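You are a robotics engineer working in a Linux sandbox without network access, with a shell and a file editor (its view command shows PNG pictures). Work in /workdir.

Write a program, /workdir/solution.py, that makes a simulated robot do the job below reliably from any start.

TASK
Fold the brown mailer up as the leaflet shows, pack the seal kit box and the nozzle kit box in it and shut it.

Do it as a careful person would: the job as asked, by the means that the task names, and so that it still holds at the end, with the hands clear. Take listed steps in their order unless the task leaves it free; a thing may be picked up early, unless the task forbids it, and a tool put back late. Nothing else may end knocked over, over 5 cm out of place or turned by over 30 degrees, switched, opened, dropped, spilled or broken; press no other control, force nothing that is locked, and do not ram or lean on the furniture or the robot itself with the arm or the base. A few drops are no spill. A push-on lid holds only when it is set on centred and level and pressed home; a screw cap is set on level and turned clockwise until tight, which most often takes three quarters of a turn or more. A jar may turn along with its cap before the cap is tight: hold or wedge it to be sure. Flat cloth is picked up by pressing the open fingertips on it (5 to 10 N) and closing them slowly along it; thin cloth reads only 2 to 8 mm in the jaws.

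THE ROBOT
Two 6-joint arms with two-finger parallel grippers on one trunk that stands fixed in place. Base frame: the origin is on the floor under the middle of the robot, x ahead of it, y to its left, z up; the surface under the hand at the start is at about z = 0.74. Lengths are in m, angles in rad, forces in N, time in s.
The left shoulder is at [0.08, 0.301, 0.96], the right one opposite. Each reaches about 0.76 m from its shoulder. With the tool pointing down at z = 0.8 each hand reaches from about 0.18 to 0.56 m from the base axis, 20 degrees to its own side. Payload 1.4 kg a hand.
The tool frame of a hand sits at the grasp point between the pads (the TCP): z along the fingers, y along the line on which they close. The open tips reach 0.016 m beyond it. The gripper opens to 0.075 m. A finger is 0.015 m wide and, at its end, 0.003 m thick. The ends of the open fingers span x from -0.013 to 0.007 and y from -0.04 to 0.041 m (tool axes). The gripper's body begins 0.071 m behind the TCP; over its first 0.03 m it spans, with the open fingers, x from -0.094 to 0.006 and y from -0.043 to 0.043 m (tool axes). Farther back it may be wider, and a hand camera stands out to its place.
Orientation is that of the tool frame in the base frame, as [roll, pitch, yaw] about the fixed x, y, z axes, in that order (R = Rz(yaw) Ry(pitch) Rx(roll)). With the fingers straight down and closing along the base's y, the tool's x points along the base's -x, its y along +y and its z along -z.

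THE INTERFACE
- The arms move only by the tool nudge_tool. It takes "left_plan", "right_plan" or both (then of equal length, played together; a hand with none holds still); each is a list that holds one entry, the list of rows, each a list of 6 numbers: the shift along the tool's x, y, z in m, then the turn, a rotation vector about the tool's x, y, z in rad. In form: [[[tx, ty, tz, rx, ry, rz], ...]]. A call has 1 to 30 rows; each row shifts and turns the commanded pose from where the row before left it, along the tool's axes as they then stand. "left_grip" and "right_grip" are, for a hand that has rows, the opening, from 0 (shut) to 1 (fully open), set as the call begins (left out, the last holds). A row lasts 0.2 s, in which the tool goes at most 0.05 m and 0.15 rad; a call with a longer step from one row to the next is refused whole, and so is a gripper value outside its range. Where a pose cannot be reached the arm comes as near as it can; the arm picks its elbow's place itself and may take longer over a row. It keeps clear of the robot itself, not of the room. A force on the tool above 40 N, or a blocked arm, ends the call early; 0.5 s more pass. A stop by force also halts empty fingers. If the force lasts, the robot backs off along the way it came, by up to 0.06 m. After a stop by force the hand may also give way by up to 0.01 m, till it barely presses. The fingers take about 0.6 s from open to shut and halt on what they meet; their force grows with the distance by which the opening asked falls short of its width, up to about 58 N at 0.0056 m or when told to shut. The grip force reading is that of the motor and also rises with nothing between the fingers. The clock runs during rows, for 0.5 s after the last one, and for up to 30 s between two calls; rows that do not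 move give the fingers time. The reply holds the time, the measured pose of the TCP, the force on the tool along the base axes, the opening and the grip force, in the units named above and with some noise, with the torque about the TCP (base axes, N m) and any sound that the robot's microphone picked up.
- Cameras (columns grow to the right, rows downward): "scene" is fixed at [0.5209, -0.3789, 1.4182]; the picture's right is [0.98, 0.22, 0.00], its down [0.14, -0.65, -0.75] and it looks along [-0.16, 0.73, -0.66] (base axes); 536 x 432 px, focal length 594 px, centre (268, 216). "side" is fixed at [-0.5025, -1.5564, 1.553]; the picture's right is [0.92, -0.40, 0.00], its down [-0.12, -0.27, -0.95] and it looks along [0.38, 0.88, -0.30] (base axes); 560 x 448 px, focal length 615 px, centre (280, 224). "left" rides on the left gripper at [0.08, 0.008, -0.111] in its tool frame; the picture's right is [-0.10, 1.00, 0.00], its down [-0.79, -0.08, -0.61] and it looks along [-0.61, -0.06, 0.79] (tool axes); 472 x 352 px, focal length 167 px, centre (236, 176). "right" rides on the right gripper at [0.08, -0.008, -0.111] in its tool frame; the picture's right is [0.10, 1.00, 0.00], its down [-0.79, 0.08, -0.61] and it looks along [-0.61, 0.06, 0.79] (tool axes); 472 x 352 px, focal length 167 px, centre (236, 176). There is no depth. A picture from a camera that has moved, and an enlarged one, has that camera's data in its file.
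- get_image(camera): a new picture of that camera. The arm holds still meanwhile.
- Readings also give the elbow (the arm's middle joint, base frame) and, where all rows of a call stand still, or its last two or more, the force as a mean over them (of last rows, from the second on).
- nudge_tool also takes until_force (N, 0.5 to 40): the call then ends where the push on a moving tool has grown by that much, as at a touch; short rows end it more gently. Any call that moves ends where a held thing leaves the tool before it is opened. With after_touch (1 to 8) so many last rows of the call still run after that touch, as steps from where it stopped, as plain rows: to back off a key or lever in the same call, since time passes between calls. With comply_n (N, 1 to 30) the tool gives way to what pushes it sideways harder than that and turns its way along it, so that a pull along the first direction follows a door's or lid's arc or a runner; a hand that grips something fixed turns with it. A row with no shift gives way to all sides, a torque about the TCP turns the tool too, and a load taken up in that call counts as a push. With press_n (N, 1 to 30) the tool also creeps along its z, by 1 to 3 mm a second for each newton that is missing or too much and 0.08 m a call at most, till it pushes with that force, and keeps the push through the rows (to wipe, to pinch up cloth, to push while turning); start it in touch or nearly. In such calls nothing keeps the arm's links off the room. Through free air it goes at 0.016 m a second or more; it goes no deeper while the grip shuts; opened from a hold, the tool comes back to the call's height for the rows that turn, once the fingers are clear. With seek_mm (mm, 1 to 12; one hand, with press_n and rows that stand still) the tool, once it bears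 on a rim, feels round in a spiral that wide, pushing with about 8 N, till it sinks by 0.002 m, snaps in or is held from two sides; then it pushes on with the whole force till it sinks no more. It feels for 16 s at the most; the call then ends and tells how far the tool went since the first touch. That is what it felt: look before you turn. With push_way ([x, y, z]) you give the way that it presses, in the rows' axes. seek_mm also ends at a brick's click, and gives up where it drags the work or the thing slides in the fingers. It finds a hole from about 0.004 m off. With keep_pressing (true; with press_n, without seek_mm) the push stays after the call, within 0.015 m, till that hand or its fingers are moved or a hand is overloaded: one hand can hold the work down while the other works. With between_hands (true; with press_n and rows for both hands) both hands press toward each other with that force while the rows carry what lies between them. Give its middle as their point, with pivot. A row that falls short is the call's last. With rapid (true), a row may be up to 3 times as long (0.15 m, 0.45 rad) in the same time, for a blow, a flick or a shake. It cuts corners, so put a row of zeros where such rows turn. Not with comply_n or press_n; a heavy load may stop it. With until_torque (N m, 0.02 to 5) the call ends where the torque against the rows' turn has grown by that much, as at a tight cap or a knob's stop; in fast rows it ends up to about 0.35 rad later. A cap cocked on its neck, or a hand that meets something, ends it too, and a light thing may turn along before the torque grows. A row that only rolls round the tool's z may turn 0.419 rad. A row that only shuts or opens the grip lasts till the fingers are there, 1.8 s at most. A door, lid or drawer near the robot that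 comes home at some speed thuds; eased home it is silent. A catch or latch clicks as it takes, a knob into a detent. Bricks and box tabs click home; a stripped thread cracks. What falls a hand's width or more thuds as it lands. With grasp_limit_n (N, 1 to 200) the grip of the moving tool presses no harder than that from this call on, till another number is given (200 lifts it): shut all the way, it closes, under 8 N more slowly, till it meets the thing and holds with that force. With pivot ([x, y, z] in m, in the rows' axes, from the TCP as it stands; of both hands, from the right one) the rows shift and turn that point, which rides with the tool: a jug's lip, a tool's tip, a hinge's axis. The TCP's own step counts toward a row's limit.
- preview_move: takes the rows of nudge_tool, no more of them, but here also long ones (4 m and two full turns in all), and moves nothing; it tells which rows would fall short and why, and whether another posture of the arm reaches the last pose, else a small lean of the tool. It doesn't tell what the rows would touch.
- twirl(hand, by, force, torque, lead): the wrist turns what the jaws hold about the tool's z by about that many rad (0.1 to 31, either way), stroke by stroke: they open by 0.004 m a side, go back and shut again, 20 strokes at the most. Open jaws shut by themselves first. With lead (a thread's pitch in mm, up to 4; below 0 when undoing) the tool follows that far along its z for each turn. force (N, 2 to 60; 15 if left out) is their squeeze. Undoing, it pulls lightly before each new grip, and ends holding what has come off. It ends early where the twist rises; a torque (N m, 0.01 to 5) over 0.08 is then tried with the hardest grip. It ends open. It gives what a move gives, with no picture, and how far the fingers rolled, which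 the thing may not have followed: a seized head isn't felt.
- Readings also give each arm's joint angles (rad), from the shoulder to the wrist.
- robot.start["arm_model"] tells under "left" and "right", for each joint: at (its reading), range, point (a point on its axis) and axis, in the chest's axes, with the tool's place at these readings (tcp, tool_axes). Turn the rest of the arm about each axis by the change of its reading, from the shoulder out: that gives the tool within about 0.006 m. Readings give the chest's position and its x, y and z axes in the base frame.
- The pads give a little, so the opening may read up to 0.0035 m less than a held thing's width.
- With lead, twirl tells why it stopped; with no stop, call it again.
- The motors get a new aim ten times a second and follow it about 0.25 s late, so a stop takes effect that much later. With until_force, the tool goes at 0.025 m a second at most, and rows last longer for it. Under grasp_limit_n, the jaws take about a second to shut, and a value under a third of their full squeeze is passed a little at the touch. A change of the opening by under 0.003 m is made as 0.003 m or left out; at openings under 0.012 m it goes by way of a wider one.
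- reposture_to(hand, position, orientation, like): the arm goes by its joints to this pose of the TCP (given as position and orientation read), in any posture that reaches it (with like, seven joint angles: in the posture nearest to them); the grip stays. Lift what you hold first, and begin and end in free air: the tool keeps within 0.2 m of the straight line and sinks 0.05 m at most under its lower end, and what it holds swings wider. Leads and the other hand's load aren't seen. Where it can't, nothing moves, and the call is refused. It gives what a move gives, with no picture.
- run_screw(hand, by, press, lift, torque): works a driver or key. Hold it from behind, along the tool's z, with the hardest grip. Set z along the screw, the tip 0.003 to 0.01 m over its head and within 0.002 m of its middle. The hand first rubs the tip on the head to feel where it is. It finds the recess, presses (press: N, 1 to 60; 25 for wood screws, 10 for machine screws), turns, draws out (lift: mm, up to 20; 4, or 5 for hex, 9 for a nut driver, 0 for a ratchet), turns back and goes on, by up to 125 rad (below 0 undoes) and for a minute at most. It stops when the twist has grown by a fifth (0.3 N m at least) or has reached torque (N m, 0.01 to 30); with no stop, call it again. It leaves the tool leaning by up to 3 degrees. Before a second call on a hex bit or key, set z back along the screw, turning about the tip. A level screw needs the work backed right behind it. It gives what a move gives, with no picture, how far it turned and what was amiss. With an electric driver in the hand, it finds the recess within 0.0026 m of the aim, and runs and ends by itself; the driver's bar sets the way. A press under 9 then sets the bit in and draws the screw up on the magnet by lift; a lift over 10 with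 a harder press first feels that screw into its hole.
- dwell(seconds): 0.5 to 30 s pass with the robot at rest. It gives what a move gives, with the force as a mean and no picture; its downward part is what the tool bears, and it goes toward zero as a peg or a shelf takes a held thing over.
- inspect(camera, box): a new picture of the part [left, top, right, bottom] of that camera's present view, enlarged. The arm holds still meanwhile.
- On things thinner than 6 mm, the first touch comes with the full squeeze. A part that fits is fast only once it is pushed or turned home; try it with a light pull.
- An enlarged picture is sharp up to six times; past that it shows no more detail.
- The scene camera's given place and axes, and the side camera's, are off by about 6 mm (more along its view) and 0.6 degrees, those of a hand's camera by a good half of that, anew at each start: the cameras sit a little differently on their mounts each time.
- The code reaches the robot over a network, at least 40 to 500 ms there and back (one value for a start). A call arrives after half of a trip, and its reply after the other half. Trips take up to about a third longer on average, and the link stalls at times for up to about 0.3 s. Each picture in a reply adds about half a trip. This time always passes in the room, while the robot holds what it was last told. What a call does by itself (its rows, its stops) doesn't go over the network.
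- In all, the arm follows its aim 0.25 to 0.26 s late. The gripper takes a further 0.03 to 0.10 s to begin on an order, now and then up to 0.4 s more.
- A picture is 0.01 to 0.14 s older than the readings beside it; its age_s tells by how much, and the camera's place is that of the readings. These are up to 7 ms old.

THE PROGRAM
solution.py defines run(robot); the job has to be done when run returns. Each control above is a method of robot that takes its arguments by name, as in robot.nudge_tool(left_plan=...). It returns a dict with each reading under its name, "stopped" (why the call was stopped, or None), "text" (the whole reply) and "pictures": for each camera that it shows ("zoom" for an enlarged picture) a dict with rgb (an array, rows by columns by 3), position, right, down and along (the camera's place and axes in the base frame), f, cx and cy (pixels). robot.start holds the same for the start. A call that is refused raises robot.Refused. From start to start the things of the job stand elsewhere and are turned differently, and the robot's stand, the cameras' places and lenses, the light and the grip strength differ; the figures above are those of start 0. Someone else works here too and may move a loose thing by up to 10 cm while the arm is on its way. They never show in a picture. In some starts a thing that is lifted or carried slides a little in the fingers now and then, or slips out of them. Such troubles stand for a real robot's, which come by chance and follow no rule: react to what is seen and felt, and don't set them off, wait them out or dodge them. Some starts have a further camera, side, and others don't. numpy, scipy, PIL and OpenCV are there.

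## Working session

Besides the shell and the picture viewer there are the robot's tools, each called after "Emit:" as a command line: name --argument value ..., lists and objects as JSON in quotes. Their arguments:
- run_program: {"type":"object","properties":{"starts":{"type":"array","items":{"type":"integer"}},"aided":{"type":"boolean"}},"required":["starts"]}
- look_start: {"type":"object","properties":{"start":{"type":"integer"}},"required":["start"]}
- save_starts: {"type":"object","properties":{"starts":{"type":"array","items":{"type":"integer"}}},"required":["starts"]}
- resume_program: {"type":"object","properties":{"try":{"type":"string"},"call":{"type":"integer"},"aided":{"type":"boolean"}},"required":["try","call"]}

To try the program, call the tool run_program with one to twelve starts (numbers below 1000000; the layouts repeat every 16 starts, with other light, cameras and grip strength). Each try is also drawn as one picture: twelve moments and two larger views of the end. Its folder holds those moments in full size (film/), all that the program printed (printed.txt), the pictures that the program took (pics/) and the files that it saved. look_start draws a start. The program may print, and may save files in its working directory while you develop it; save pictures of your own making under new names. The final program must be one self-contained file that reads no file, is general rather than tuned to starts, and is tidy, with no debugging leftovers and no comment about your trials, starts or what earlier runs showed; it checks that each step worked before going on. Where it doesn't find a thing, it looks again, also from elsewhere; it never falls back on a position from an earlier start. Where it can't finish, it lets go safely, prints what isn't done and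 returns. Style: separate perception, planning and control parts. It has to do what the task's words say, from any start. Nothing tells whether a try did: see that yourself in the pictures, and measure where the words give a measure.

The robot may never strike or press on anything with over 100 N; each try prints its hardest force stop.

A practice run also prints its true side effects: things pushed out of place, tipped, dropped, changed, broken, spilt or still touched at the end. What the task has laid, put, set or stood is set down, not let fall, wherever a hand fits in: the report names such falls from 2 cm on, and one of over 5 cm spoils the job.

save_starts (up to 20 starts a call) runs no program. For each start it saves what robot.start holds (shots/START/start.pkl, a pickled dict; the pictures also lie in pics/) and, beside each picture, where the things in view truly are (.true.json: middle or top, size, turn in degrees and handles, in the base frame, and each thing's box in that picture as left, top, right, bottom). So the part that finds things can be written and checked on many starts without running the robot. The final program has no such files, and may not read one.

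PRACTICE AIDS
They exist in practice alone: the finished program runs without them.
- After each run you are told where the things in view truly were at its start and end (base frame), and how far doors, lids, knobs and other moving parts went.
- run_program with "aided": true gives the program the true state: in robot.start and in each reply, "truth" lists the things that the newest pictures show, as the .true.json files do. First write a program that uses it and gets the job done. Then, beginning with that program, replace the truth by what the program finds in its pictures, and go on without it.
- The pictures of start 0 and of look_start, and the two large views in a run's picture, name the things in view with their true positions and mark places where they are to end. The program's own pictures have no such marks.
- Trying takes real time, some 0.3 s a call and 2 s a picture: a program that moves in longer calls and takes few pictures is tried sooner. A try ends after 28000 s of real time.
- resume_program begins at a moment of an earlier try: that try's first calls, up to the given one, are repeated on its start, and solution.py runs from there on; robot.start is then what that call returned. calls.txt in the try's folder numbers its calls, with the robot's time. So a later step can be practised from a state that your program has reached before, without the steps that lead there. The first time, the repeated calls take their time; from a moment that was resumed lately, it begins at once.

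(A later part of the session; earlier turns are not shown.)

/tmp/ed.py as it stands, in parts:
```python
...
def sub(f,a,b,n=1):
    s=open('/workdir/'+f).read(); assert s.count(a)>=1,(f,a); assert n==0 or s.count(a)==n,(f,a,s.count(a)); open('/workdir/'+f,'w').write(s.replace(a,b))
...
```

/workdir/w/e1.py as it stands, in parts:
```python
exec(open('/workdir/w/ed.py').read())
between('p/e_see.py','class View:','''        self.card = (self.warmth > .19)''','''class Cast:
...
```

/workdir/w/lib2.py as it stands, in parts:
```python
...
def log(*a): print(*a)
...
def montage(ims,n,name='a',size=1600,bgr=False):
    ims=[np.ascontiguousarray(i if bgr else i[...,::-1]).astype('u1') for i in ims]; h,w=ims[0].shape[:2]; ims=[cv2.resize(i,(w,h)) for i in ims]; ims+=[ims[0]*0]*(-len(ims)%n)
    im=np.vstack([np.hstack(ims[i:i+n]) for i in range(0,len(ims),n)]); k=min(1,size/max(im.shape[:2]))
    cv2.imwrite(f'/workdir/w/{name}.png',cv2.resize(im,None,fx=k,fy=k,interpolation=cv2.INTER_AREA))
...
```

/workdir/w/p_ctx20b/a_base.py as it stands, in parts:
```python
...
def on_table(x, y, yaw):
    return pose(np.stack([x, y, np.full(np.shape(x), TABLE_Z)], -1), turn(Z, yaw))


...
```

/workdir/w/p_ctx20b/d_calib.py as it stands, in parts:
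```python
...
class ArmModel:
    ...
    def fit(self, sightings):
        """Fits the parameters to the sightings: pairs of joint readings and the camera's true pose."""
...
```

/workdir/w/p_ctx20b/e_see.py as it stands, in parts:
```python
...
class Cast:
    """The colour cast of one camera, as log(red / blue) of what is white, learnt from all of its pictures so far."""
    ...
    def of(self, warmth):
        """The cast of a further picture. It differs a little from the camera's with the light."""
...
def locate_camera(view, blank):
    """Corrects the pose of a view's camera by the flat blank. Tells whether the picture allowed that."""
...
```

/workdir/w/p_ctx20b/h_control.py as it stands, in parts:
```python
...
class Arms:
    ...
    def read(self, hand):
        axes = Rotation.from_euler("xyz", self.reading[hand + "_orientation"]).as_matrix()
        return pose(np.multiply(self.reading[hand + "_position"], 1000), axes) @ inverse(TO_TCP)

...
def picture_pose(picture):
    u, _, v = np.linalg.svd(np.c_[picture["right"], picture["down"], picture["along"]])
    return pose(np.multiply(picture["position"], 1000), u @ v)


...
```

View /workdir/w/a.png

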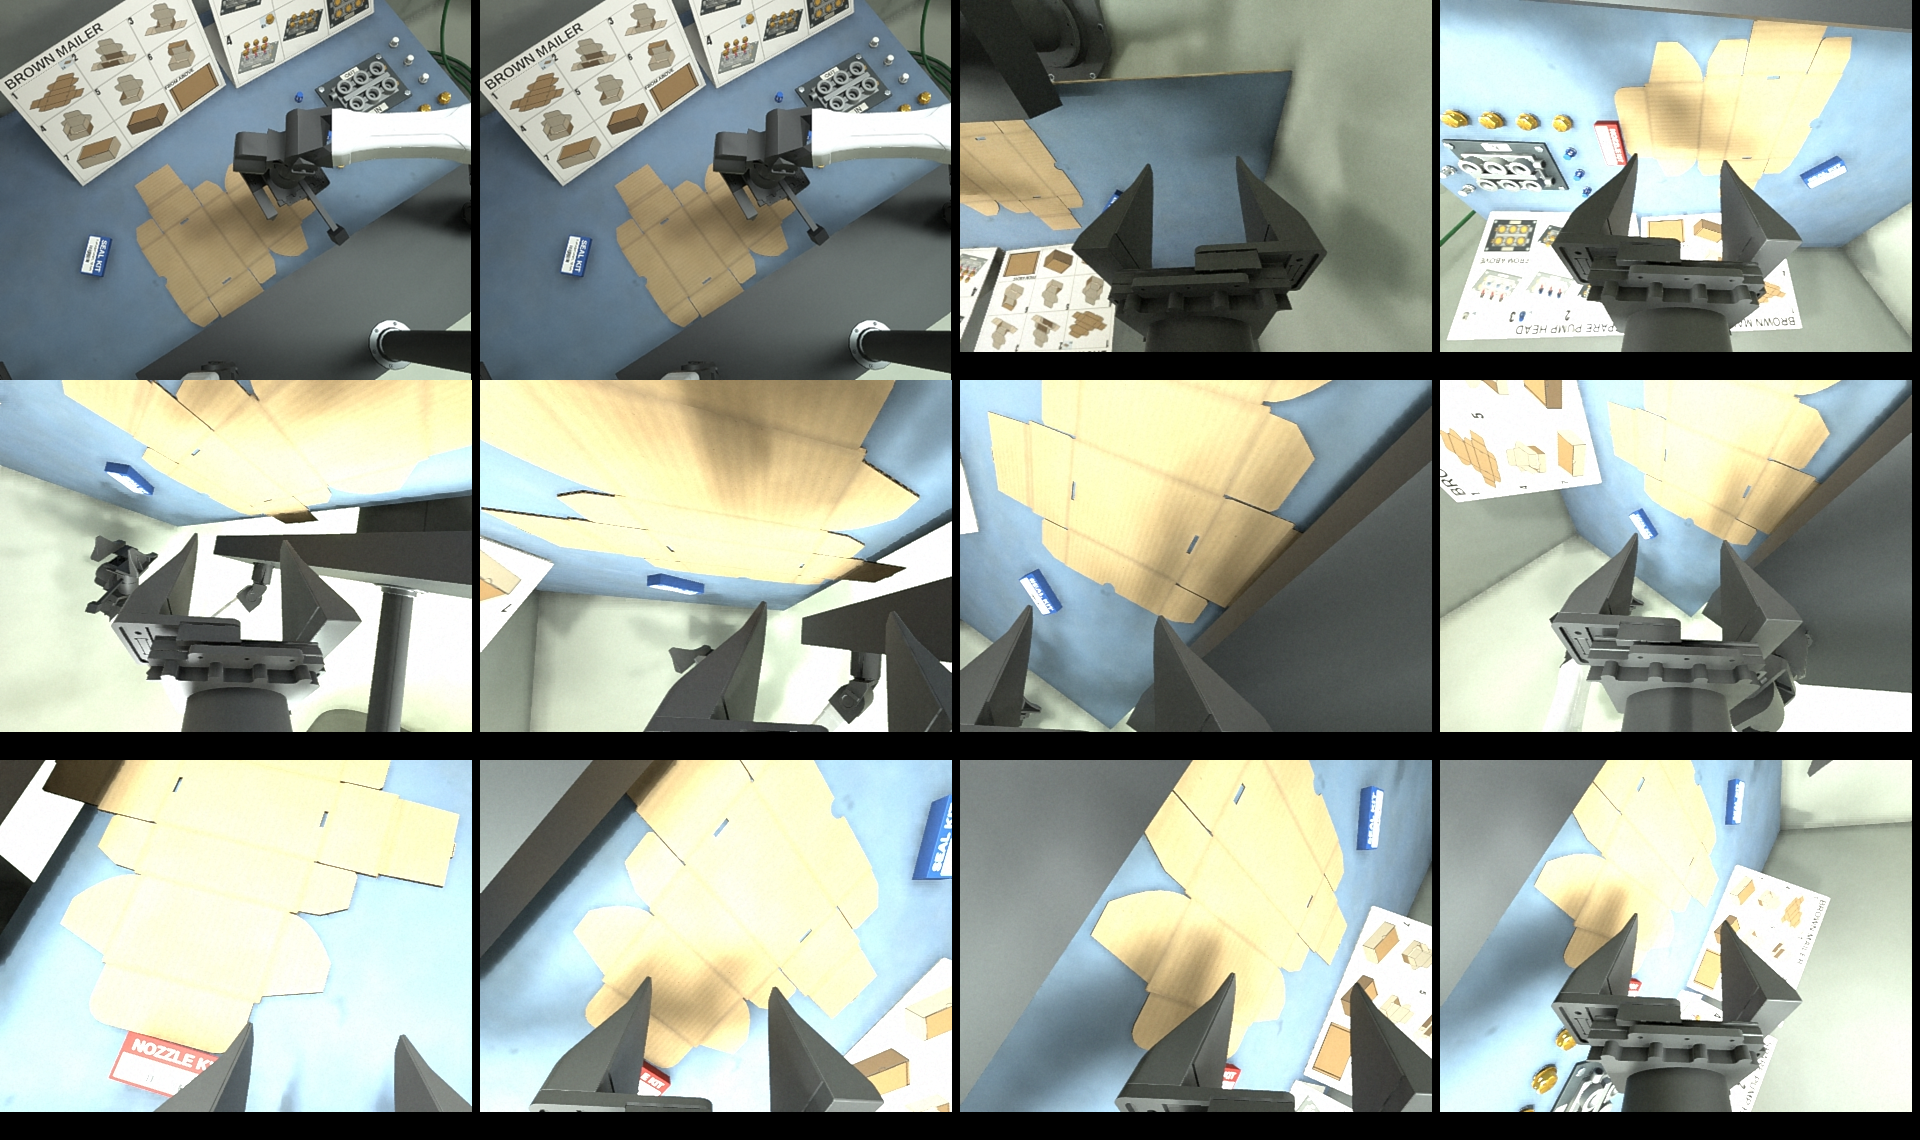

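```bash
cd /workdir; sed -n 1,330p p/e_see.py
```

```text
# ======================================================================================
# Perception: pictures
# ======================================================================================

class Cast:
    """The colour cast of one camera, as log(red / blue) of what is white, learnt from all of its pictures so far."""
    CARD, GREY, TABLE = .37, .04, -.31          # log(red / blue) in white light
    CASTS = np.arange(-.25, .42, .01)

    def __init__(self):
        self.shares = 0

    def of(self, warmth):
        """The cast of a further picture. It differs a little from the camera's with the light."""
        warmth, levels = np.sort(warmth[::4, ::4], None), np.add.outer((self.CARD, self.TABLE, self.GREY), self.CASTS)
        shares = (np.searchsorted(warmth, levels + .03) - np.searchsorted(warmth, levels - .03)) / len(warmth)
        self.shares = self.shares + shares
        usual = self.CASTS[((1, 1, 1.1) @ np.sqrt(self.shares) * (1 - ((self.CASTS - .08) / .8) ** 2)).argmax()]
        return self.CASTS[np.where(np.abs(self.CASTS - usual - .01) < .055, np.sqrt(shares[:2]).sum(0), -1).argmax()]


class View:
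    """A picture with the true pose of its camera and what its colours show."""

    def __init__(self, picture, camera, spread, cast):
        self.camera, self.f, self.centre = camera, picture["f"], vec(picture["cx"], picture["cy"]) - .5
        self.spread = np.repeat(vec(*spread), 3)        # how far the camera's pose may be off, in mm and degrees
        red, green, blue = np.log(cv2.GaussianBlur(picture["rgb"].astype(np.float32), (0, 0), .7) + 8).transpose(2, 0, 1)
        self.warmth, self.light = red - blue - np.float32(cast.of(red - blue)), (red + green + blue) / 3
        self.tint = green - (red + blue) / 2
        self.card = (self.warmth > .19) & (self.warmth < .85) & (np.abs(self.tint - .07) < .13)
        self.table = (np.abs(self.warmth - Cast.TABLE) < .13) & (np.abs(self.tint - .02) < .09)
        brighter = self.light - np.median(self.light[self.table | self.card])
        self.white = (np.abs(self.warmth) < .18) & (brighter > .2)
        floor = (np.abs(self.warmth - .07) < .12) & (self.tint > .05) & (brighter > -.6)
        self.evidence = self.card.astype(np.float32) - (self.table | floor)

    def pixels(self, points, camera=None):
        local = apply(inverse(self.camera if camera is None else camera), points)
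        return self.centre + self.f * local[..., :2] / np.maximum(local[..., 2:], 1)

    @staticmethod
    def sample(image, pixels, outside=np.nan):
        return cv2.remap(image.astype(np.float32, copy=False), np.atleast_3d(pixels).astype(np.float32), None,
                         cv2.INTER_LINEAR, borderValue=outside)

    def from_above(self, image, cells, height=0.0):
        """The image laid out on a map of the plane at this height above the table."""
        points = np.concatenate([cells, np.full(cells.shape[:2] + (1,), TABLE_Z + height)], -1)
        return self.sample(image, self.pixels(points), 0)

    def steepness(self, cells):
        """How far the picture can be trusted for these cells of the table: not at all at a grazing angle."""
        slope = (self.camera[2, 3] - TABLE_Z) / (np.linalg.norm(cells - place_of(self.camera)[:2], axis=-1) + 1)
        return np.clip(2 * slope - .6, 0, 1).astype(np.float32)

    def silhouette(self, solids, camera=None):
        """The pixels covered by convex solids, given by their corners."""
        mask = np.zeros(self.light.shape, np.uint8)
        for solid in solids:
            corners = np.rint(np.clip(self.pixels(solid, camera), -2e3, 2e3) * 16).astype(np.int32)
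            cv2.fillConvexPoly(mask, cv2.convexHull(corners), 1, shift=4)
        return mask

    def covered(self, image, solids, camera):
        """The image summed over the silhouette of convex solids, in mm^2."""
        mask = self.silhouette(solids, camera)
        return cv2.mean(image, mask)[0] * cv2.countNonZero(mask) * (apply(inverse(camera), solids[0].mean(0))[2] / self.f) ** 2


def map_cells(cell, low=(-200, -900), high=(1100, 900)):
    """The middles of the cells of a map of the table's plane."""
    return np.stack(np.meshgrid(*(np.arange(a + cell / 2, b, cell) for a, b in zip(low, high)), indexing="ij"), -1)


def match_outline(evidence, cells, outline_at, yaws):
    """The pose at which an outline holds the most evidence and has the least round it, and its score (1 at best)."""
    found = []
    for yaw in yaws:
        inside = (outline_at(yaw) > 0).astype(np.float32)
        pattern = 1.6 * inside - .6 * cv2.dilate(inside, np.ones((9, 9)))
        scores = cv2.matchTemplate(evidence, pattern, cv2.TM_CCORR) / np.abs(pattern).sum()
        found.append((scores.max(), *cells[tuple(np.add(np.unravel_index(scores.argmax(), scores.shape), len(pattern) // 2))], yaw))
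    score, *place = max(found)
    return on_table(*vec(*place)), score


def draw_map(outlines, cell, yaw, reach):
    """Outlines as a map round their origin; each cell holds the number of its outline, counted from 1."""
    cells = np.zeros((2 * round(reach / cell) + 1,) * 2, np.uint8)
    for number, outline in enumerate(outlines, 1):
        corners = (outline @ turn(Z, yaw)[:2, :2].T)[:, ::-1] / cell + len(cells) // 2
        cv2.fillPoly(cells, [np.rint(corners * 16).astype(np.int32)], number, shift=4)
    return cells


def nudged(camera, change):
    return camera @ pose(change[:3], from_rotvec(np.radians(change[3:])))


# ======================================================================================
# Perception: the mailer
# ======================================================================================

def blank_map(cell, yaw=0.0):
    return draw_map([panel.outline for panel in PANELS.values()], cell, yaw, 300)


def find_blank(views):
    """The pose of the flat blank that best explains these pictures, and how well they bear it out."""
    cells = map_cells(5)
    evidence = np.array([view.from_above(view.evidence, cells) for view in views])
    return match_outline(evidence.sum(0) / np.maximum(np.abs(evidence).sum(0), 1), cells, partial(blank_map, 5), range(-180, 180, 3))


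class Rims:
    """Points along the outlines of the flat blank's panels, with the way out of the panel at each."""

    def __init__(self, step):
        rows = []
        for number, panel in enumerate(PANELS.values()):
            for a, b in zip(panel.outline, np.roll(panel.outline, -1, 0)):
                count = int(np.linalg.norm(b - a) / step)
                rows += [(number, *(a + (b - a) * (k + .5) / count), BOARD / 2, *unit(b - a)[::-1] * (1, -1), 0) for k in range(count)]
        rows = np.array(rows)
        self.owner, self.points, self.outward = rows[:, 0].astype(int), rows[:, 1:4], rows[:, 4:]

    def placed(self, poses, which=slice(None), lift=0.0):
        mine = poses[self.owner[which]]
        return np.einsum("nij,nj->ni", mine[:, :3, :3], self.points[which] + np.multiply.outer(lift, Z)) + place_of(mine)

    def contours(self, poses, eye):
        """Those seen from here against something else: their numbers, the face that the contour lies on (as a lift),
        the way across the contour, and whether there is card behind it."""
        points, axes = self.placed(poses), poses[self.owner, :3, :3]
        outward, normal = np.einsum("nij,nj->ni", axes, self.outward), axes[..., 2]
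        across = unit(np.cross(np.cross(normal, outward), points - eye))
        across *= np.where((across * outward).sum(1) < 0, -1, 1)[:, None]
        lift = np.sign((across * normal).sum(1)) * BOARD / 2
        before, behind = np.split(gap_to_card(poses, eye, np.vstack([points - outward, points + lift[:, None] * normal + 2.5 * across])), 2)
        which = np.flatnonzero((before > -4) & (behind > 8))
        return which, lift[which], across[which], np.isfinite(behind[which])


BLANK, RIMS = blank_map(1), Rims(5)
OUTLINES = np.array([np.c_[np.pad(panel.outline, ((0, 12 - len(panel.outline)), (0, 0)), "edge"), np.full(12, BOARD / 2)]
                     for panel in PANELS.values()])


def gap_to_card(poses, eye, points):
    """How far beyond each point the line of sight first meets the card (below 0: in front of it)."""
    back = inverse(poses).astype(np.float32)
    start, way = apply(back, eye.astype(np.float32))[:, None], unit(points - eye).astype(np.float32) @ back[:, :3, :3].swapaxes(1, 2)
    length = (BOARD / 2 - start[..., 2]) / (way[..., 2] + np.float32(1e-7))
    cells = (np.clip(start[..., k] + length * way[..., k] + len(BLANK) / 2, 0, len(BLANK) - 1).astype(np.int32) for k in (0, 1))
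    hit = BLANK[tuple(cells)] == np.arange(1, len(poses) + 1)[:, None]
    return np.where(hit, length, np.inf).min(0) - np.linalg.norm(points - eye, axis=1)


CREASES = list(PANELS)[1:]


class CardFit:
    """Fits the mailer to pictures. The values are x, y, yaw, the crease angles, and six for the error of each camera."""
    SHAPE = 3 + len(CREASES)

    def __init__(self, views, mailer, angles, place_spread=(0, 0), angle_spreads=None):
        self.views = views
        self.expected = np.r_[place_of(mailer)[:2], yaw_of(mailer), [angles.get(name, 0) for name in CREASES], np.zeros(6 * len(views))]
        self.spreads = np.r_[np.repeat(place_spread, (2, 1)), [(angle_spreads or {}).get(name, 0) for name in CREASES],
                             np.ravel([view.spread for view in views])]
        self.values = self.expected.copy()

    @property
    def mailer(self):
        return on_table(*self.values[:3])

    @property
    def angles(self):
        return dict(zip(CREASES, self.values[3:]))

    @staticmethod
    def poses(values):
        return on_table(*values[:3]) @ np.array(list(panel_poses(dict(zip(CREASES, values[3:]))).values()))

    def cameras(self, values):
        return [nudged(view.camera, change) for view, change in zip(self.views, values[self.SHAPE:].reshape(-1, 6))]

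    def overlap(self, values):
        """The area of the mailer's outline that shows as card, less that which shows as table (mm^2 a picture)."""
        solids = apply(self.poses(values), OUTLINES)
        return np.mean([view.covered(view.evidence, solids, camera) for view, camera in zip(self.views, self.cameras(values))])

    def likeness(self, values):
        """The overlap, with credit for the contours that run over other card where the pictures have an edge."""
        poses = self.poses(values)
        all_edges = [self.edges(view, camera, poses, 2) for view, camera in zip(self.views, self.cameras(values))]
        return self.overlap(values) + 14 * np.mean([(edges.found - .35)[edges.on_card & edges.shown].sum() for edges in all_edges])

    def scan(self, index, candidates, score):
        trials = np.tile(self.values, (len(candidates), 1))
        trials[:, index] = candidates
        self.values = max(trials, key=score)

    def edges(self, view, camera, poses, reach):
        """Looks across each contour for its edge in the picture, up to `reach` pixels to either side."""
        which, lift, across, on_card = RIMS.contours(poses, place_of(camera))
        points = RIMS.placed(poses, which, lift)
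        pixels = view.pixels(points, camera)
        normals = view.pixels(points + across, camera) - pixels
        scale, normals = np.linalg.norm(normals, axis=1), unit(normals)
        offsets = np.arange(-reach - 2.5, reach + 2.6, .5)
        lines = pixels[:, None] + offsets[:, None] * normals[:, None]
        warmth, light, card = (view.sample(image, lines) for image in (view.warmth, view.light, view.card))
        step = np.nan_to_num(np.where(on_card[:, None], 2 * np.abs(light[:, :-4] - light[:, 4:]), warmth[:, :-4] - warmth[:, 4:]))
        proper = (card[:, :-10] > .5) & np.where(on_card[:, None], card[:, 10:] > .5, card[:, 10:] < .5)
        strength = np.where(proper, step[:, 3:-3], 0)
        best = (np.minimum(strength, .3) + .3 * strength) * np.exp(-.5 * (offsets[5:-5] / reach) ** 2)
        near = best.argmax(1)[:, None] + np.arange(1, 6)
        weights = np.maximum(np.take_along_axis(step, near, 1), 1e-4) ** 2
        shift = (weights * offsets[near + 2]).sum(1) / weights.sum(1)
        found = np.take_along_axis(strength, near[:, :1] - 1, 1)[:, 0] > .13
        return Edges(which, lift, normals, pixels + shift[:, None] * normals, scale, on_card, found, np.abs(view.sample(view.evidence, pixels[:, None] - 3 * normals[:, None], 0))[:, 0] > .5)

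    def misses(self, values, all_edges):
        poses = self.poses(values)
        return np.concatenate([((view.pixels(RIMS.placed(poses, edges.which, edges.lift), camera) - edges.pixels) * edges.normals).sum(1)
                               for view, camera, edges in zip(self.views, self.cameras(values), all_edges)])

    def refine(self, reaches):
        """Draws the contours onto the edges, looking less far for them each time."""
        free = np.flatnonzero(self.spreads)
        for reach in reaches:
            poses = self.poses(self.values)
            all_edges = [self.edges(view, camera, poses, reach) for view, camera in zip(self.views, self.cameras(self.values))]
            scale, on_card, found, shown = (np.concatenate([getattr(edges, name) for edges in all_edges]) for name in ("scale", "on_card", "found", "shown"))
            misses = self.misses(self.values, all_edges)
            slopes = np.array([self.misses(self.values + .02 * step, all_edges) - misses for step in np.eye(len(self.values))[free]]).T / .02
            change, noise = np.zeros(len(free)), np.hypot(.5, np.where(on_card, 1.5, .4) * scale)
            for _ in range(5):
                weights = found / (noise ** 2 + (misses + slopes @ change) ** 2 / max(1, reach / 5) ** 2) / 4
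                information = (slopes.T * weights) @ slopes + np.diag(self.spreads[free] ** -2)
                change = -np.linalg.solve(information, (slopes.T * weights) @ misses + (self.values - self.expected)[free] / self.spreads[free] ** 2)
            self.values[free] += change
        self.doubts = np.zeros_like(self.values)
        self.doubts[free] = np.sqrt(np.diag(np.linalg.inv(information)))
        met = found & (np.abs(misses + slopes @ change) < 3 * noise)
        self.count, self.agreement = (met & ~on_card).sum(), (met & ~on_card).sum() / max(((shown | met) & ~on_card).sum(), 1)
        self.all_edges, self.met = all_edges, met
        return self


@dataclass
class Edges:
    which: np.ndarray
    lift: np.ndarray
    normals: np.ndarray
    pixels: np.ndarray
    scale: np.ndarray
    on_card: np.ndarray
    found: np.ndarray
    shown: np.ndarray


def locked(angles):
    """The creases that rolled side walls hold square."""
    sums = {side: sum(angles[f"{side} {name}"] for name in ("outer", "top", "inner")) for side in SIDES}
    rolled = [side for side in SIDES if angles[side + " outer"] > 80 and sums[side] > 255]
    return [name for name in CREASES if "wing" not in name and name.split()[0] in rolled + ["front", "back"] * (len(rolled) // 2)]


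def unlocked(angles):
    return [name for name in CREASES if name not in locked(angles)]


def fit_mailer(views, guesses, loose):
    """Fits the mailer, starting from the best of some guesses at its place and shape; the first is the likeliest.

    The creases named in `loose` may have any angle.
    """
    loose, fast = [name for name in loose if "top" not in name], locked(guesses[0][1])
    spreads = {name: 25 if name in loose else 0 if name in fast else 6 if name in ("front", "back") else 3 for name in CREASES}
    starts = [CardFit(views, mailer, angles, (20, 5), spreads) for mailer, angles in guesses]
    fit, shapes = max(starts, key=lambda fit: fit.overlap(fit.values) + 300 * (fit is starts[0])), slice(3, CardFit.SHAPE)

    def likely(values):
        return fit.likeness(values) - 60 * np.minimum(np.abs(values - starts[0].expected)[shapes] / 25, 2).sum()

    for span in (1, .35):
        for index, most in zip((0, 1, 2, 0, 1), (24, 24, 6, 12, 12)):
            fit.scan(index, fit.values[index] + most * span * np.linspace(-1, 1, 9), fit.overlap)
        if span == 1:
            fit.scan(shapes, np.unique([start.expected[shapes] for start in starts], axis=0), likely)
        for name in loose:
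            index = 3 + CREASES.index(name)
            trials = np.r_[fit.values[index], np.arange(-10, 131, 7) if span == 1 else fit.values[index] + np.arange(-9, 10, 3)]
            fit.scan(index, np.minimum(trials, 92 if name == "lid" else 140), likely)
    fit.expected = fit.values.copy()
    fit.refine((10, 7, 5, 4, 3, 3))
    if fit.angles["lid"] < 70:
        return fit
    shut = CardFit(views, fit.mailer, fit.angles | SHUT, (3, 1)).refine((4, 3, 3))
    return fit if fit.overlap(fit.values) > shut.overlap(shut.values) + 50 else shut        # unless card stands out of it


def follow_lid(views, mailer, guesses):
    """Fits the lid and the tuck flap near the best of some guesses. A hand may hide much of them."""
    fits = [CardFit(views, mailer, angles, (10, 2), {"lid": 12, "tuck": 15}) for angles in guesses]
    for fit in fits:
        for index, most in ((0, 30), (1, 30), (0, 9), (1, 9), (3 + CREASES.index("lid"), 15), (3 + CREASES.index("tuck"), 18)):
            fit.scan(index, fit.values[index] + most / 3 * vec(0, 1, -1, 2, -2, 3, -3), fit.overlap if index < 2 else fit.likeness)
        fit.expected = fit.values.copy()
        fit.refine((10, 7, 5, 4, 3, 3))
    return max(fits, key=lambda fit: fit.count * fit.agreement + 15 * (fit is fits[0]))


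def search_mailer(views, angles, near):
    """Places at which the mailer in this shape best covers the card's colour in the pictures."""
    x, y, yaw = grid(range(-150, 151, 12), range(-150, 151, 12), range(-60, 61, 8))
    places, points = near @ pose(np.c_[x, y, 0 * x], turn(Z, yaw)), card_points(angles)
    points = points[np.unique(np.floor(points / 30), axis=0, return_index=True)[1]]
    scores = sum(view.sample(cv2.GaussianBlur(view.evidence, (0, 0), view.f / 150), view.pixels(apply(places, points)), 0).sum(1) for view in views)
    for _ in range(3):
        yield places[scores.argmax()]
        scores[carry_length(places[scores.argmax()], places) < 50] = -np.inf


def locate_camera(view, blank):
    """Corrects the pose of a view's camera by the flat blank. Tells whether the picture allowed that."""
    fit = CardFit([view], blank, {})
```

```bash
cd /workdir; grep -n "class Eyes" -A50 p/h_control.py; cat w/lib2.py; python3 - <<'E'
from PIL import Image
import numpy as np
im=np.array(Image.open('runs/104_start98/pics/041_zoom.png').convert('RGB'))
print(im.shape)
for y in range(10,350,30): print([tuple(int(v) for v in im[y,x]) for x in range(20,470,60)])
E
```

```text
197:class Eyes:
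198-    """Takes pictures, and knows where the cameras truly are."""
199-
200-    def __init__(self, arms):
201-        self.arms, self.lenses = arms, arms.robot.start["pictures"]
202-        self.scene_camera, self.casts = picture_pose(self.lenses["scene"]), {name: Cast() for name in self.lenses}
203-
204-    def camera(self, name):
205-        return self.arms.models[name].camera(self.arms.joints(name)) if name in HANDS else self.scene_camera
206-
207-    def facing(self, points):
208-        """The cameras that have most of these points in their picture."""
209-        local = apply(inverse(self.scene_camera), points)
210-        lens = self.lenses["scene"]
211-        shares = {"scene": (np.abs(local[:, :2] / local[:, 2:]) * lens["f"] < (lens["cx"], lens["cy"])).all(1).mean()}
212-        shares.update({hand: in_sight(self.camera(hand), points, self.arms.opening(hand)) for hand in HANDS})
213-        return [name for name, share in shares.items() if share > .5]
214-
215-    def view(self, name, points=None, spread=None):
216-        """A camera's picture, enlarged round these points if they fill little of it."""
217-        lens, box = self.lenses[name], None
218-        if points is not None:
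219-            size, local = vec(*lens["rgb"].shape[1::-1]), apply(inverse(self.camera(name)), points)
220-            pixels = np.clip((lens["cx"], lens["cy"]) + lens["f"] * local[:, :2] / np.maximum(local[:, 2:], 1), 0, size)
221-            half = size * max((np.ptp(pixels, axis=0) / size).max() / 2 + 30 * lens["f"] / np.abs(local[:, 2]).mean() / size[1], .09)
222-            if half[0] < .42 * size[0]:
223-                middle = np.clip((pixels.min(0) + pixels.max(0)) / 2, half, size - half)
224-                box = np.rint(np.r_[middle - half, middle + half]).astype(int).tolist()
225-        if box:
226-            picture = self.arms.call("inspect", camera=name, box=box)["pictures"]["zoom"]
227-        else:
228-            picture = self.arms.call("get_image", camera=name)["pictures"][name]
229-        return View(picture, self.camera(name), spread or ((1, .2) if name in HANDS else (.3, .02)), self.casts[name])
230-
231-
import glob,pickle,sys,json,time
exec(compile(''.join(open(f).read() for f in sorted(glob.glob('/workdir/p/[a-z]_*.py'))),'p_all','exec'))
sys.path.insert(0,'/workdir/w'); import truth
np.set_printoptions(precision=2,suppress=True,linewidth=200,legacy='1.25')
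def log(*a): print(*a)
def start(k): return pickle.load(open(f'/workdir/shots/{k}/start.pkl','rb'))
def true_pose(k,n='brown mailer'):
    t=truth.things(k%16).get(n) or truth.things(k%16+16)[n]; return on_table(t['centre'][0]*1000,t['centre'][1]*1000,t['yaw'])
def xyw(M): return np.r_[place_of(M)[:2],yaw_of(M)]
def montage(ims,n,name='a',size=1600,bgr=False):
    ims=[np.ascontiguousarray(i if bgr else i[...,::-1]).astype('u1') for i in ims]; h,w=ims[0].shape[:2]; ims=[cv2.resize(i,(w,h)) for i in ims]; ims+=[ims[0]*0]*(-len(ims)%n)
    im=np.vstack([np.hstack(ims[i:i+n]) for i in range(0,len(ims),n)]); k=min(1,size/max(im.shape[:2]))
    cv2.imwrite(f'/workdir/w/{name}.png',cv2.resize(im,None,fx=k,fy=k,interpolation=cv2.INTER_AREA))
def short(n): return ''.join(w[0] for w in n.split()) if ' ' in n else n
def detail(st,which):
    for k in which:
        out=[]
        for n,state in enumerate(st.states):
            T=st.tools[k,n]; parts=finger_parts(T,st.openings[k,n])+[(PALM,T)]
            d=min((float(sol.distance(pl,card_points(state,[p]))),p,'fFP'[i]) for p in PANELS for i,(sol,pl) in enumerate(parts) if i==2 or p not in st.held+st.touched)
            out.append(f'{d[0]:.0f}{d[2]}:{short(d[1])}')
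        print({n:np.round(v[k],1).tolist() for n,v in st.notes.items() if v.ndim<3},' | '.join(out))
def all_steps(K): return [Roll('front',63.1,(-60,-40,40,60),52),Roll('tuck',57,(-35,0,35),50),Hoist(),Crease('front'),Crease('back')]+[Ear(n+' ear') for n in('left back','right back','right front','left front')]+[Rock('left'),Rock('right'),Stand(),Wrap('left'),Seat('left'),Wrap('right'),Seat('right'),Pack(K[0],0),Pack(K[1],20),Wing('left wing'),Wing('right wing'),Tuck()]
def load_state(f):
    d=pickle.load(open(f,'rb')); K=kit_boxes()
    for k,(p,_) in zip(K,d['kits']): k.place=p
    return Scene(d['mailer'],d['angles'],Ground(*d['ground']),[k for k,(_,o) in zip(K,d['kits']) if o]),K,d
def draw_scene(sc,extra=(),z=4):
    g=sc.ground; im=np.stack([np.clip(g.heights*1.5+60*(g.heights>0),0,255),g.table*90,g.table*120],-1).astype('u1'); im=cv2.resize(im,None,fx=z,fy=z,interpolation=0)
    for P,c in [(sc.points(),(255,200,100))]+list(extra):
        u=((P[:,:2]-(-200,-900))*z/10).astype(int); u=u[(u>=0).all(1)&(u<im.shape[:2]).all(1)]; im[u[:,0],u[:,1]]=c
    return im[::-1,::-1]
def load_pic(f):
    p=json.load(open(f[:-3]+'json')); p['rgb']=cv2.imread(f)[...,::-1]; v=View(p,picture_pose(p),(0,0),Cast()); v.rgb=p['rgb']; return v
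CASTS={}
def load_look(f):
    import os
    d=pickle.load(open(f,'rb')); V=[]; run=os.path.dirname(os.path.abspath(f))
    if run not in CASTS:
        CASTS[run]={n:Cast() for n in('scene','left','right')}
        for g in sorted(glob.glob(run+'/pics/00[0-9]_*.png'))[:12]:
            n=g.split('_')[-1][:-4]
            if n in CASTS[run]: View({'rgb':cv2.imread(g)[...,::-1],'f':1,'cx':0,'cy':0},None,(0,0),CASTS[run][n])
    for p,cam,spread,name in d['views']:
        p={**p,'rgb':cv2.imdecode(p['rgb'],1)}; v=View(p,cam,spread[::3],CASTS[run][name]); v.rgb,v.name=p['rgb'],name; V.append(v)
    return V,d
def overlay(fit):
    ims=[]; k=0
    for v,e in zip(fit.views,fit.all_edges):
        im=v.rgb.copy(); met=fit.met[k:k+len(e.which)]; k+=len(e.which)
        px=v.pixels(RIMS.placed(fit.poses(fit.values),e.which,e.lift),fit.cameras(fit.values)[len(ims)])
        for u,m,oc,s in zip(px,met,e.on_card,e.shown):
            if np.abs(u).max()<2000: cv2.circle(im,tuple(np.rint(u*8).astype(int)),8,((0,255,255) if oc else (0,255,0)) if m else ((255,0,255) if oc else (255,0,0)) if s else (90,90,90),-1,shift=3)
        ims.append(im)
    return ims
def ang(a,ref={},tol=2.5): return ' '.join(f'{short(k)}={v:.0f}' for k,v in a.items() if k!='place' and abs(v-ref.get(k,0))>tol)
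(352, 472, 3)
[(63, 60, 52), (67, 59, 38), (255, 245, 181), (255, 255, 212), (254, 255, 210), (254, 253, 204), (253, 251, 198), (184, 220, 244)]
[(255, 255, 255), (28, 26, 9), (252, 253, 205), (255, 254, 216), (253, 253, 214), (254, 253, 210), (255, 255, 205), (190, 228, 255)]
[(255, 254, 254), (51, 61, 64), (255, 254, 228), (255, 255, 216), (255, 255, 229), (255, 254, 225), (254, 255, 212), (254, 253, 200)]
[(255, 255, 255), (160, 193, 209), (255, 255, 210), (254, 254, 221), (255, 255, 225), (255, 255, 226), (255, 255, 202), (255, 255, 213)]
[(19, 23, 19), (190, 233, 253), (255, 255, 241), (253, 252, 223), (255, 254, 234), (255, 255, 232), (213, 252, 255), (212, 251, 255)]
[(50, 60, 63), (255, 255, 232), (255, 255, 237), (255, 255, 230), (253, 253, 232), (211, 251, 255), (218, 255, 254), (218, 255, 255)]
[(165, 199, 220), (229, 255, 253), (252, 252, 228), (255, 255, 233), (253, 254, 238), (254, 254, 238), (227, 253, 254), (220, 255, 255)]
[(187, 233, 255), (229, 255, 255), (255, 254, 234), (255, 255, 232), (255, 255, 231), (253, 254, 241), (233, 252, 252), (219, 255, 255)]
[(213, 253, 253), (228, 254, 254), (255, 254, 240), (255, 255, 238), (232, 255, 255), (241, 254, 254), (237, 255, 255), (229, 255, 255)]
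[(228, 253, 253), (229, 255, 255), (235, 172, 160), (255, 254, 203), (238, 255, 255), (245, 255, 255), (242, 254, 254), (229, 254, 253)]
[(234, 255, 255), (239, 255, 255), (251, 253, 252), (253, 176, 164), (234, 255, 255), (227, 255, 253), (230, 255, 255), (221, 255, 255)]
[(223, 255, 255), (221, 255, 254), (208, 244, 255), (139, 144, 140), (223, 255, 255), (222, 254, 254), (168, 201, 226), (131, 137, 131)]
```

```bash
cd /workdir; sed -n 346,447p p/e_see.py; cat > w/burn.py <<'E'
import glob,re,cv2,numpy as np,json
seen={}
for d in sorted(glob.glob('runs/*_start*')):
    k=int(d.split('start')[1]); seen.setdefault(k,[]).append(d)
rows=[]
for k,ds in sorted(seen.items()):
    d=max(ds,key=lambda d:len(glob.glob(d+'/pics/0[0-6]*.png')))
    r=[k]
    for cam in('scene','left','right'):
        fs=sorted(glob.glob(d+f'/pics/0[0-6]*_{cam}.png'))[:6]
        s=[]
        for f in fs:
            im=cv2.imread(f)[::3,::3].astype(int); b,g,rr=im[...,0],im[...,1],im[...,2]
            s.append((((b>249)&(rr<243)).mean(),((rr>249)&(b<243)&(b>120)).mean()))
        r+=list(np.max(s,0)) if s else [0,0]
    rows.append(r)
rows=np.array(rows)
for r in rows[np.argsort(-rows[:,1:].max(1))][:22]: print(int(r[0]),np.round(r[1:],2))
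print(len(rows))
E
python3 w/burn.py
```

```text
@dataclass(eq=False)
class Kit:
    """A box to be packed. Its frame lies in the middle of its bottom, x along its length."""
    name: str
    size: tuple
    colour: callable        # tells which pixels of a view have the box's colour
    place: np.ndarray = None

    @property
    def corners(self):
        length, width, height = self.size
        return block((-length / 2, -width / 2, 0), (length / 2, width / 2, height))

    @property
    def outline(self):
        return apply(self.place, self.corners)

    def lies_in(self, mailer):
        return bool((np.abs(apply(inverse(mailer), self.outline)[:, :2]) < (OUTER_X, HALF_DEPTH + 5)).all())

    def evidence(self, view):
        own = self.colour(view)
        label = view.white & (cv2.dilate(own.astype(np.uint8), np.ones((3, 3)), iterations=1 + int(view.f / 40)) > 0)
        solid = ndimage.binary_fill_holes(cv2.morphologyEx((own | label).astype(np.uint8), cv2.MORPH_CLOSE, np.ones((3, 3))))
        return np.where(solid, 1, -.1 - view.table).astype(np.float32)


def kit_boxes():
    return [Kit("seal kit box", (85, 48, 20), lambda view: (view.warmth < -.5) & (view.light > 3)),
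            Kit("nozzle kit box", (95, 42, 20), lambda view: view.tint < -.14)]


def kit_candidates(kit, views, count=5):
    """Poses at which a kit box may lie flat on the table, the likeliest first."""
    cells, outline = map_cells(2.5), cv2.convexHull(kit.corners[:, :2].astype(np.float32))[:, 0]
    evidence = np.array([view.from_above(kit.evidence(view), cells, kit.size[2]) * view.steepness(cells) for view in views])
    evidence = evidence.sum(0) / np.maximum(np.abs(evidence).sum(0), 1)
    for _ in range(count):
        place, score = match_outline(evidence, cells, partial(draw_map, [outline], 2.5, reach=70), range(0, 180, 15))
        if score > .1:
            yield place
        evidence[np.linalg.norm(cells - place_of(place)[:2], axis=-1) < 50] = 0


def fit_kit(kit, views, place):
    """The pose nearby at which the box's outline best covers its colours, or None if no picture bears it out. Card may hide it in part."""
    def overlap(place, shown):
        return sum(view.covered(image, apply(place, kit.corners)[None], view.camera) for view, image in shown)

    def share(view, image):
        inside, around = (view.covered(np.maximum(image, 0), apply(place, kit.corners * scale)[None], view.camera) for scale in (1, (1.5, 1.9, 1)))
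        return (2 * inside - around) / max(view.covered(np.float32(~view.card), apply(place, kit.corners)[None], view.camera), 3000)

    shown = [(view, kit.evidence(view)) for view in views]
    for steps in ((8, 4), (2, 1, .5)):
        for step in steps:
            moves = [np.eye(4)] + [move for k in (-2, -1, 1, 2) for move in (pose(k * step * X), pose(k * step * Y), turn(Z, k * step))]
            for _ in range(4):
                place = max((place @ move for move in moves), key=lambda place: overlap(place, shown))
        log('    fit_kit', kit.name, xyw(place), np.array([100 * share(*pair) for pair in shown]))  #D
        shown = [pair for pair in shown if share(*pair) > .6]
    return place if shown else None


def kit_gone(kit, views):
    """Whether a picture shows the bare table where the box should be."""
    solids = apply(kit.place, kit.corners * .8)[None]
    return any(view.covered(view.table.astype(np.float32), solids, view.camera) > 500 for view in views)


def mailer_gone(mailer, angles, views):
    """Whether a picture shows the bare table where the card should be."""
    poses = panel_poses(angles)
    solids = [apply(mailer @ poses[name], np.c_[panel.outline, np.full(len(panel.outline), BOARD / 2)]) for name, panel in PANELS.items()]
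    return any(view.covered(view.table.astype(np.float32), solids, view.camera) > 1800 for view in views)


def bare_table(views, blank, kits, cell):
    """Maps of where the pictures show the bare table, of that with the blank and the boxes, and of how high things may be."""
    cells, boxes = map_cells(cell / 4), np.reshape([apply(kit.place, kit.corners * (1.1, 1.2, 1.1)) for kit in kits], (-1, 8, 3))
    votes = sum(view.from_above(np.maximum(view.table, .5 * view.silhouette(boxes)), cells) for view in views)
    on_blank = (cells - place_of(blank)[:2]) @ blank[:2, :2] + len(BLANK) // 2
    covered = View.sample(cv2.dilate(BLANK, np.ones((13, 13))), on_blank[..., ::-1], 0) > 0
    for kit in kits:
        covered |= (np.abs((cells - place_of(kit.place)[:2]) @ kit.place[:2, :2]) < np.divide(kit.size[:2], 2) + 12).all(-1)
    seen = votes > (.8 if len(views) < 5 else 1.8)
    seen, bare = (cv2.resize(mask.astype(np.float32), None, fx=.25, fy=.25, interpolation=cv2.INTER_AREA) > .75 for mask in (seen, seen | covered))
    return seen, bare, ceilings(views, seen, cell)


def ceilings(views, seen, cell):
    """For each cell, the lowest height at which a line of sight passes over it and ends on the bare table."""
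    cells, heights = map_cells(cell), np.full(seen.shape, 290.0)
    for view in views:
        eye, table = place_of(view.camera) - TABLE_Z * Z, cv2.erode(view.table.astype(np.uint8), np.ones((3, 3)))
        for height in np.arange(25, min(eye[2] - 20, 250), 15):
            ends = eye[:2] + (cells - eye[:2]) * eye[2] / (eye[2] - height)
            free = (View.sample(seen, (ends - cells[0, 0])[..., ::-1] / cell, 0) > .9) & (view.from_above(table, cells, height) > .9)
            heights[free] = np.minimum(heights[free], height + 10)
    return heights


98 [0.   0.   0.   0.02 0.18 0.22]
109 [0.   0.   0.   0.   0.01 0.21]
29 [0.   0.   0.   0.11 0.   0.01]
33 [0.   0.   0.   0.02 0.   0.1 ]
66 [0.   0.06 0.   0.   0.   0.1 ]
26 [0.   0.   0.   0.1  0.   0.08]
67 [0.   0.   0.   0.1  0.   0.01]
84 [0.   0.07 0.   0.1  0.   0.06]
32 [0.   0.05 0.   0.1  0.04 0.  ]
61 [0.   0.   0.   0.04 0.   0.1 ]
58 [0.   0.07 0.   0.02 0.   0.09]
96 [0.   0.06 0.02 0.09 0.   0.07]
104 [0.   0.09 0.   0.04 0.   0.01]
89 [0.   0.   0.   0.   0.   0.09]
48 [0.   0.09 0.   0.07 0.   0.07]
16 [0.   0.   0.   0.08 0.   0.01]
8 [0.   0.   0.   0.08 0.   0.03]
73 [0.   0.   0.   0.03 0.   0.08]
55 [0.   0.   0.   0.01 0.   0.07]
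17 [0.   0.04 0.   0.02 0.   0.07]
23 [0.   0.07 0.   0.01 0.   0.04]
86 [0.   0.01 0.   0.02 0.   0.07]
81
```

```bash
cd /workdir; cat > w/burn2.py <<'E'
exec(open('/workdir/w/lib2.py').read())
seen={}
for d in sorted(glob.glob('runs/*_start*')):
    k=int(d.split('start')[1]); seen.setdefault(k,[]).append(d)
rows=[]
for k,ds in sorted(seen.items()):
    d=max(ds,key=lambda d:len(glob.glob(d+'/pics/0[0-6]*.png')))
    for cam in('scene','left','right'):
        fs=sorted(glob.glob(d+f'/pics/0[0-6]*_{cam}.png'))[:7]
        c,c2=Cast(),Cast(); A=[];B=[];P=[]
        for f in fs:
            rgb=cv2.imread(f)[...,::-1]; bl=cv2.GaussianBlur(rgb.astype(np.float32),(0,0),.7)
            r,g,b=np.log(bl+8).transpose(2,0,1)
            a=c.of(r-b); w=np.where(bl.max(2)>250,9,r-b); a2=c2.of(w); A.append(a);B.append(a2)
            t=(np.abs(r-b-a2+.31)<.13)&(np.abs(g-(r+b)/2-.02)<.09)
            P.append(np.percentile(bl[...,2][t],75) if t.sum()>300 else 0)
        if fs: rows.append((k,cam,np.round(A,2),np.round(B,2),np.round(P)))
print('cast changes')
for r in rows:
    if np.abs(r[2]-r[3]).max()>.025: print(*r)
print('bright')
for r in sorted(rows,key=lambda r:-r[4].max())[:12]: print(*r)
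E
python3 w/burn2.py
```

```text
cast changes
bright
98 right [0.04 0.04 0.04 0.04 0.05 0.04] [0.04 0.04 0.05 0.04 0.05 0.03] [254. 252. 240. 234. 253. 254.]
101 right [0.02 0.03 0.01 0.01 0.01 0.01 0.01] [0.02 0.03 0.01 0.01 0.01 0.01 0.01] [191. 189. 245. 195. 195. 174. 161.]
109 right [0.08 0.07 0.07 0.08 0.08 0.08 0.06] [0.08 0.08 0.08 0.09 0.08 0.08 0.07] [221. 222. 205. 189. 231. 232. 209.]
96 left [0.11 0.11 0.11 0.11 0.11 0.11 0.11] [0.11 0.11 0.11 0.11 0.11 0.11 0.11] [167. 158. 152. 188. 201. 227. 195.]
66 right [0.08 0.08 0.09 0.07 0.07] [0.08 0.08 0.09 0.07 0.07] [185. 186. 221. 216. 190.]
48 right [0.17 0.18 0.18 0.17 0.18] [0.17 0.18 0.18 0.17 0.18] [191. 166. 219. 200. 152.]
36 left [-0.09 -0.09 -0.08 -0.08 -0.1  -0.1  -0.09] [-0.09 -0.09 -0.08 -0.08 -0.1  -0.1  -0.09] [197. 203. 196. 218. 164. 185. 185.]
38 right [0.01 0.01 0.03 0.03 0.   0.01 0.  ] [0.01 0.01 0.03 0.03 0.   0.01 0.  ] [192. 215. 190. 182. 191. 172. 212.]
75 left [0.09 0.1  0.1  0.1  0.11 0.09 0.1 ] [0.1  0.1  0.1  0.1  0.11 0.09 0.1 ] [173. 171. 215. 201. 201. 188. 178.]
32 right [-0.05 -0.05 -0.05 -0.05 -0.05 -0.05] [-0.05 -0.05 -0.05 -0.05 -0.05 -0.05] [183. 177. 214. 187. 195. 161.]
63 right [0.03 0.03 0.01 0.01 0.02] [0.03 0.03 0.01 0.01 0.02] [182. 154. 214. 181. 187.]
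77 left [0.01 0.01 0.02 0.01 0.02 0.01 0.01] [0.01 0.01 0.02 0.01 0.02 0.01 0.01] [173. 182. 172. 189. 162. 186. 214.]
```

```bash
cd /workdir; cp -r p w/p_ctx21; cat > w/t98.py <<'E'
exec(open('/workdir/w/lib2.py').read())
run=sys.argv[1]; blank=on_table(*map(float,sys.argv[2:5]))
casts={n:Cast() for n in('scene','left','right')}; ims=[]
for f in sorted(glob.glob(run+'/pics/0[0-5]*.png')):
    p=json.load(open(f[:-3]+'json')); p['rgb']=cv2.imread(f)[...,::-1]
    name=f.split('_')[-1][:-4]
    if name=='zoom': name=last if p['position'][2]<1.3 else 'scene'
    if name in('left','right'): last=name
    if name not in casts: continue
    v=View(p,picture_pose(p),(15,4),casts[name]); v.rgb=p['rgb']
    if name!='right': continue
    ok=locate_camera(v,blank); print(f[-13:],ok,locate_camera.fit.count,round(locate_camera.fit.agreement,2))
    im=p['rgb'].copy()//2; im[v.card]+=np.uint8([120,0,0]); im[v.table]+=np.uint8([0,0,120]); ims.append(im)
montage(ims[:12],4)
E
python3 w/t98.py runs/104_start98 292.5 222.5 -174
python3 - <<'E'
exec(open('/workdir/w/ed.py').read())
sub('p/e_see.py','''        red, green, blue = np.log(cv2.GaussianBlur(picture["rgb"].astype(np.float32), (0, 0), .7) + 8).transpose(2, 0, 1)
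        self.warmth, self.light = red - blue - np.float32(cast.of(red - blue)), (red + green + blue) / 3
''','''        red, green, blue = np.log(cv2.GaussianBlur(picture["rgb"].astype(np.float32), (0, 0), .7) + 8).transpose(2, 0, 1)
        cast = float(cast.of(red - blue))
        if (blue[np.abs(red - blue - cast - Cast.TABLE) < .13] > np.log(225)).sum() > .04 * blue.size:
            red, green, blue = unburnt(red, green, blue, cast)
        self.warmth, self.light = red - blue - cast, (red + green + blue) / 3
''')
sub('p/e_see.py','''class View:
''','''def unburnt(red, green, blue, cast):
    """The log colours of an overexposed picture: where card or table run out of range in a colour, it is made up from the others."""
    full = float(np.log(257))
    card, table = (red > full) & (blue < full - .015), (blue > full) & (red < full - .015)
    red, blue = np.where(card, np.maximum(red, blue + Cast.CARD + cast), red), np.where(table, np.maximum(blue, red - Cast.TABLE - cast), blue)
    return red, np.where((card | table) & (green > full), np.maximum(green, (red + blue) / 2 + .04), green), blue


class View:
''')
E
python3 w/t98.py runs/104_start98 292.5 222.5 -174
```

```text
000_right.png False 72 0.39
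003_right.png False 110 0.56
028_right.png False 103 0.61
/032_zoom.png False 11 0.04
/034_zoom.png True 149 0.94
035_right.png False 75 0.51
/041_zoom.png False 31 0.21
/044_zoom.png False 50 0.26
/046_zoom.png False 33 0.22
047_right.png False 13 0.1
/050_zoom.png False 40 0.23
/054_zoom.png True 226 0.97
/055_zoom.png False 91 0.4
058_right.png False 18 0.14
000_right.png True 198 0.96
003_right.png True 205 0.95
028_right.png True 192 0.95
/032_zoom.png True 229 0.9
/034_zoom.png True 158 0.99
035_right.png True 157 0.99
/041_zoom.png True 184 0.89
/044_zoom.png True 213 0.99
/046_zoom.png True 201 0.99
047_right.png True 175 0.97
/050_zoom.png True 203 0.86
/054_zoom.png True 226 0.97
/055_zoom.png True 236 0.94
058_right.png True 230 0.91
```

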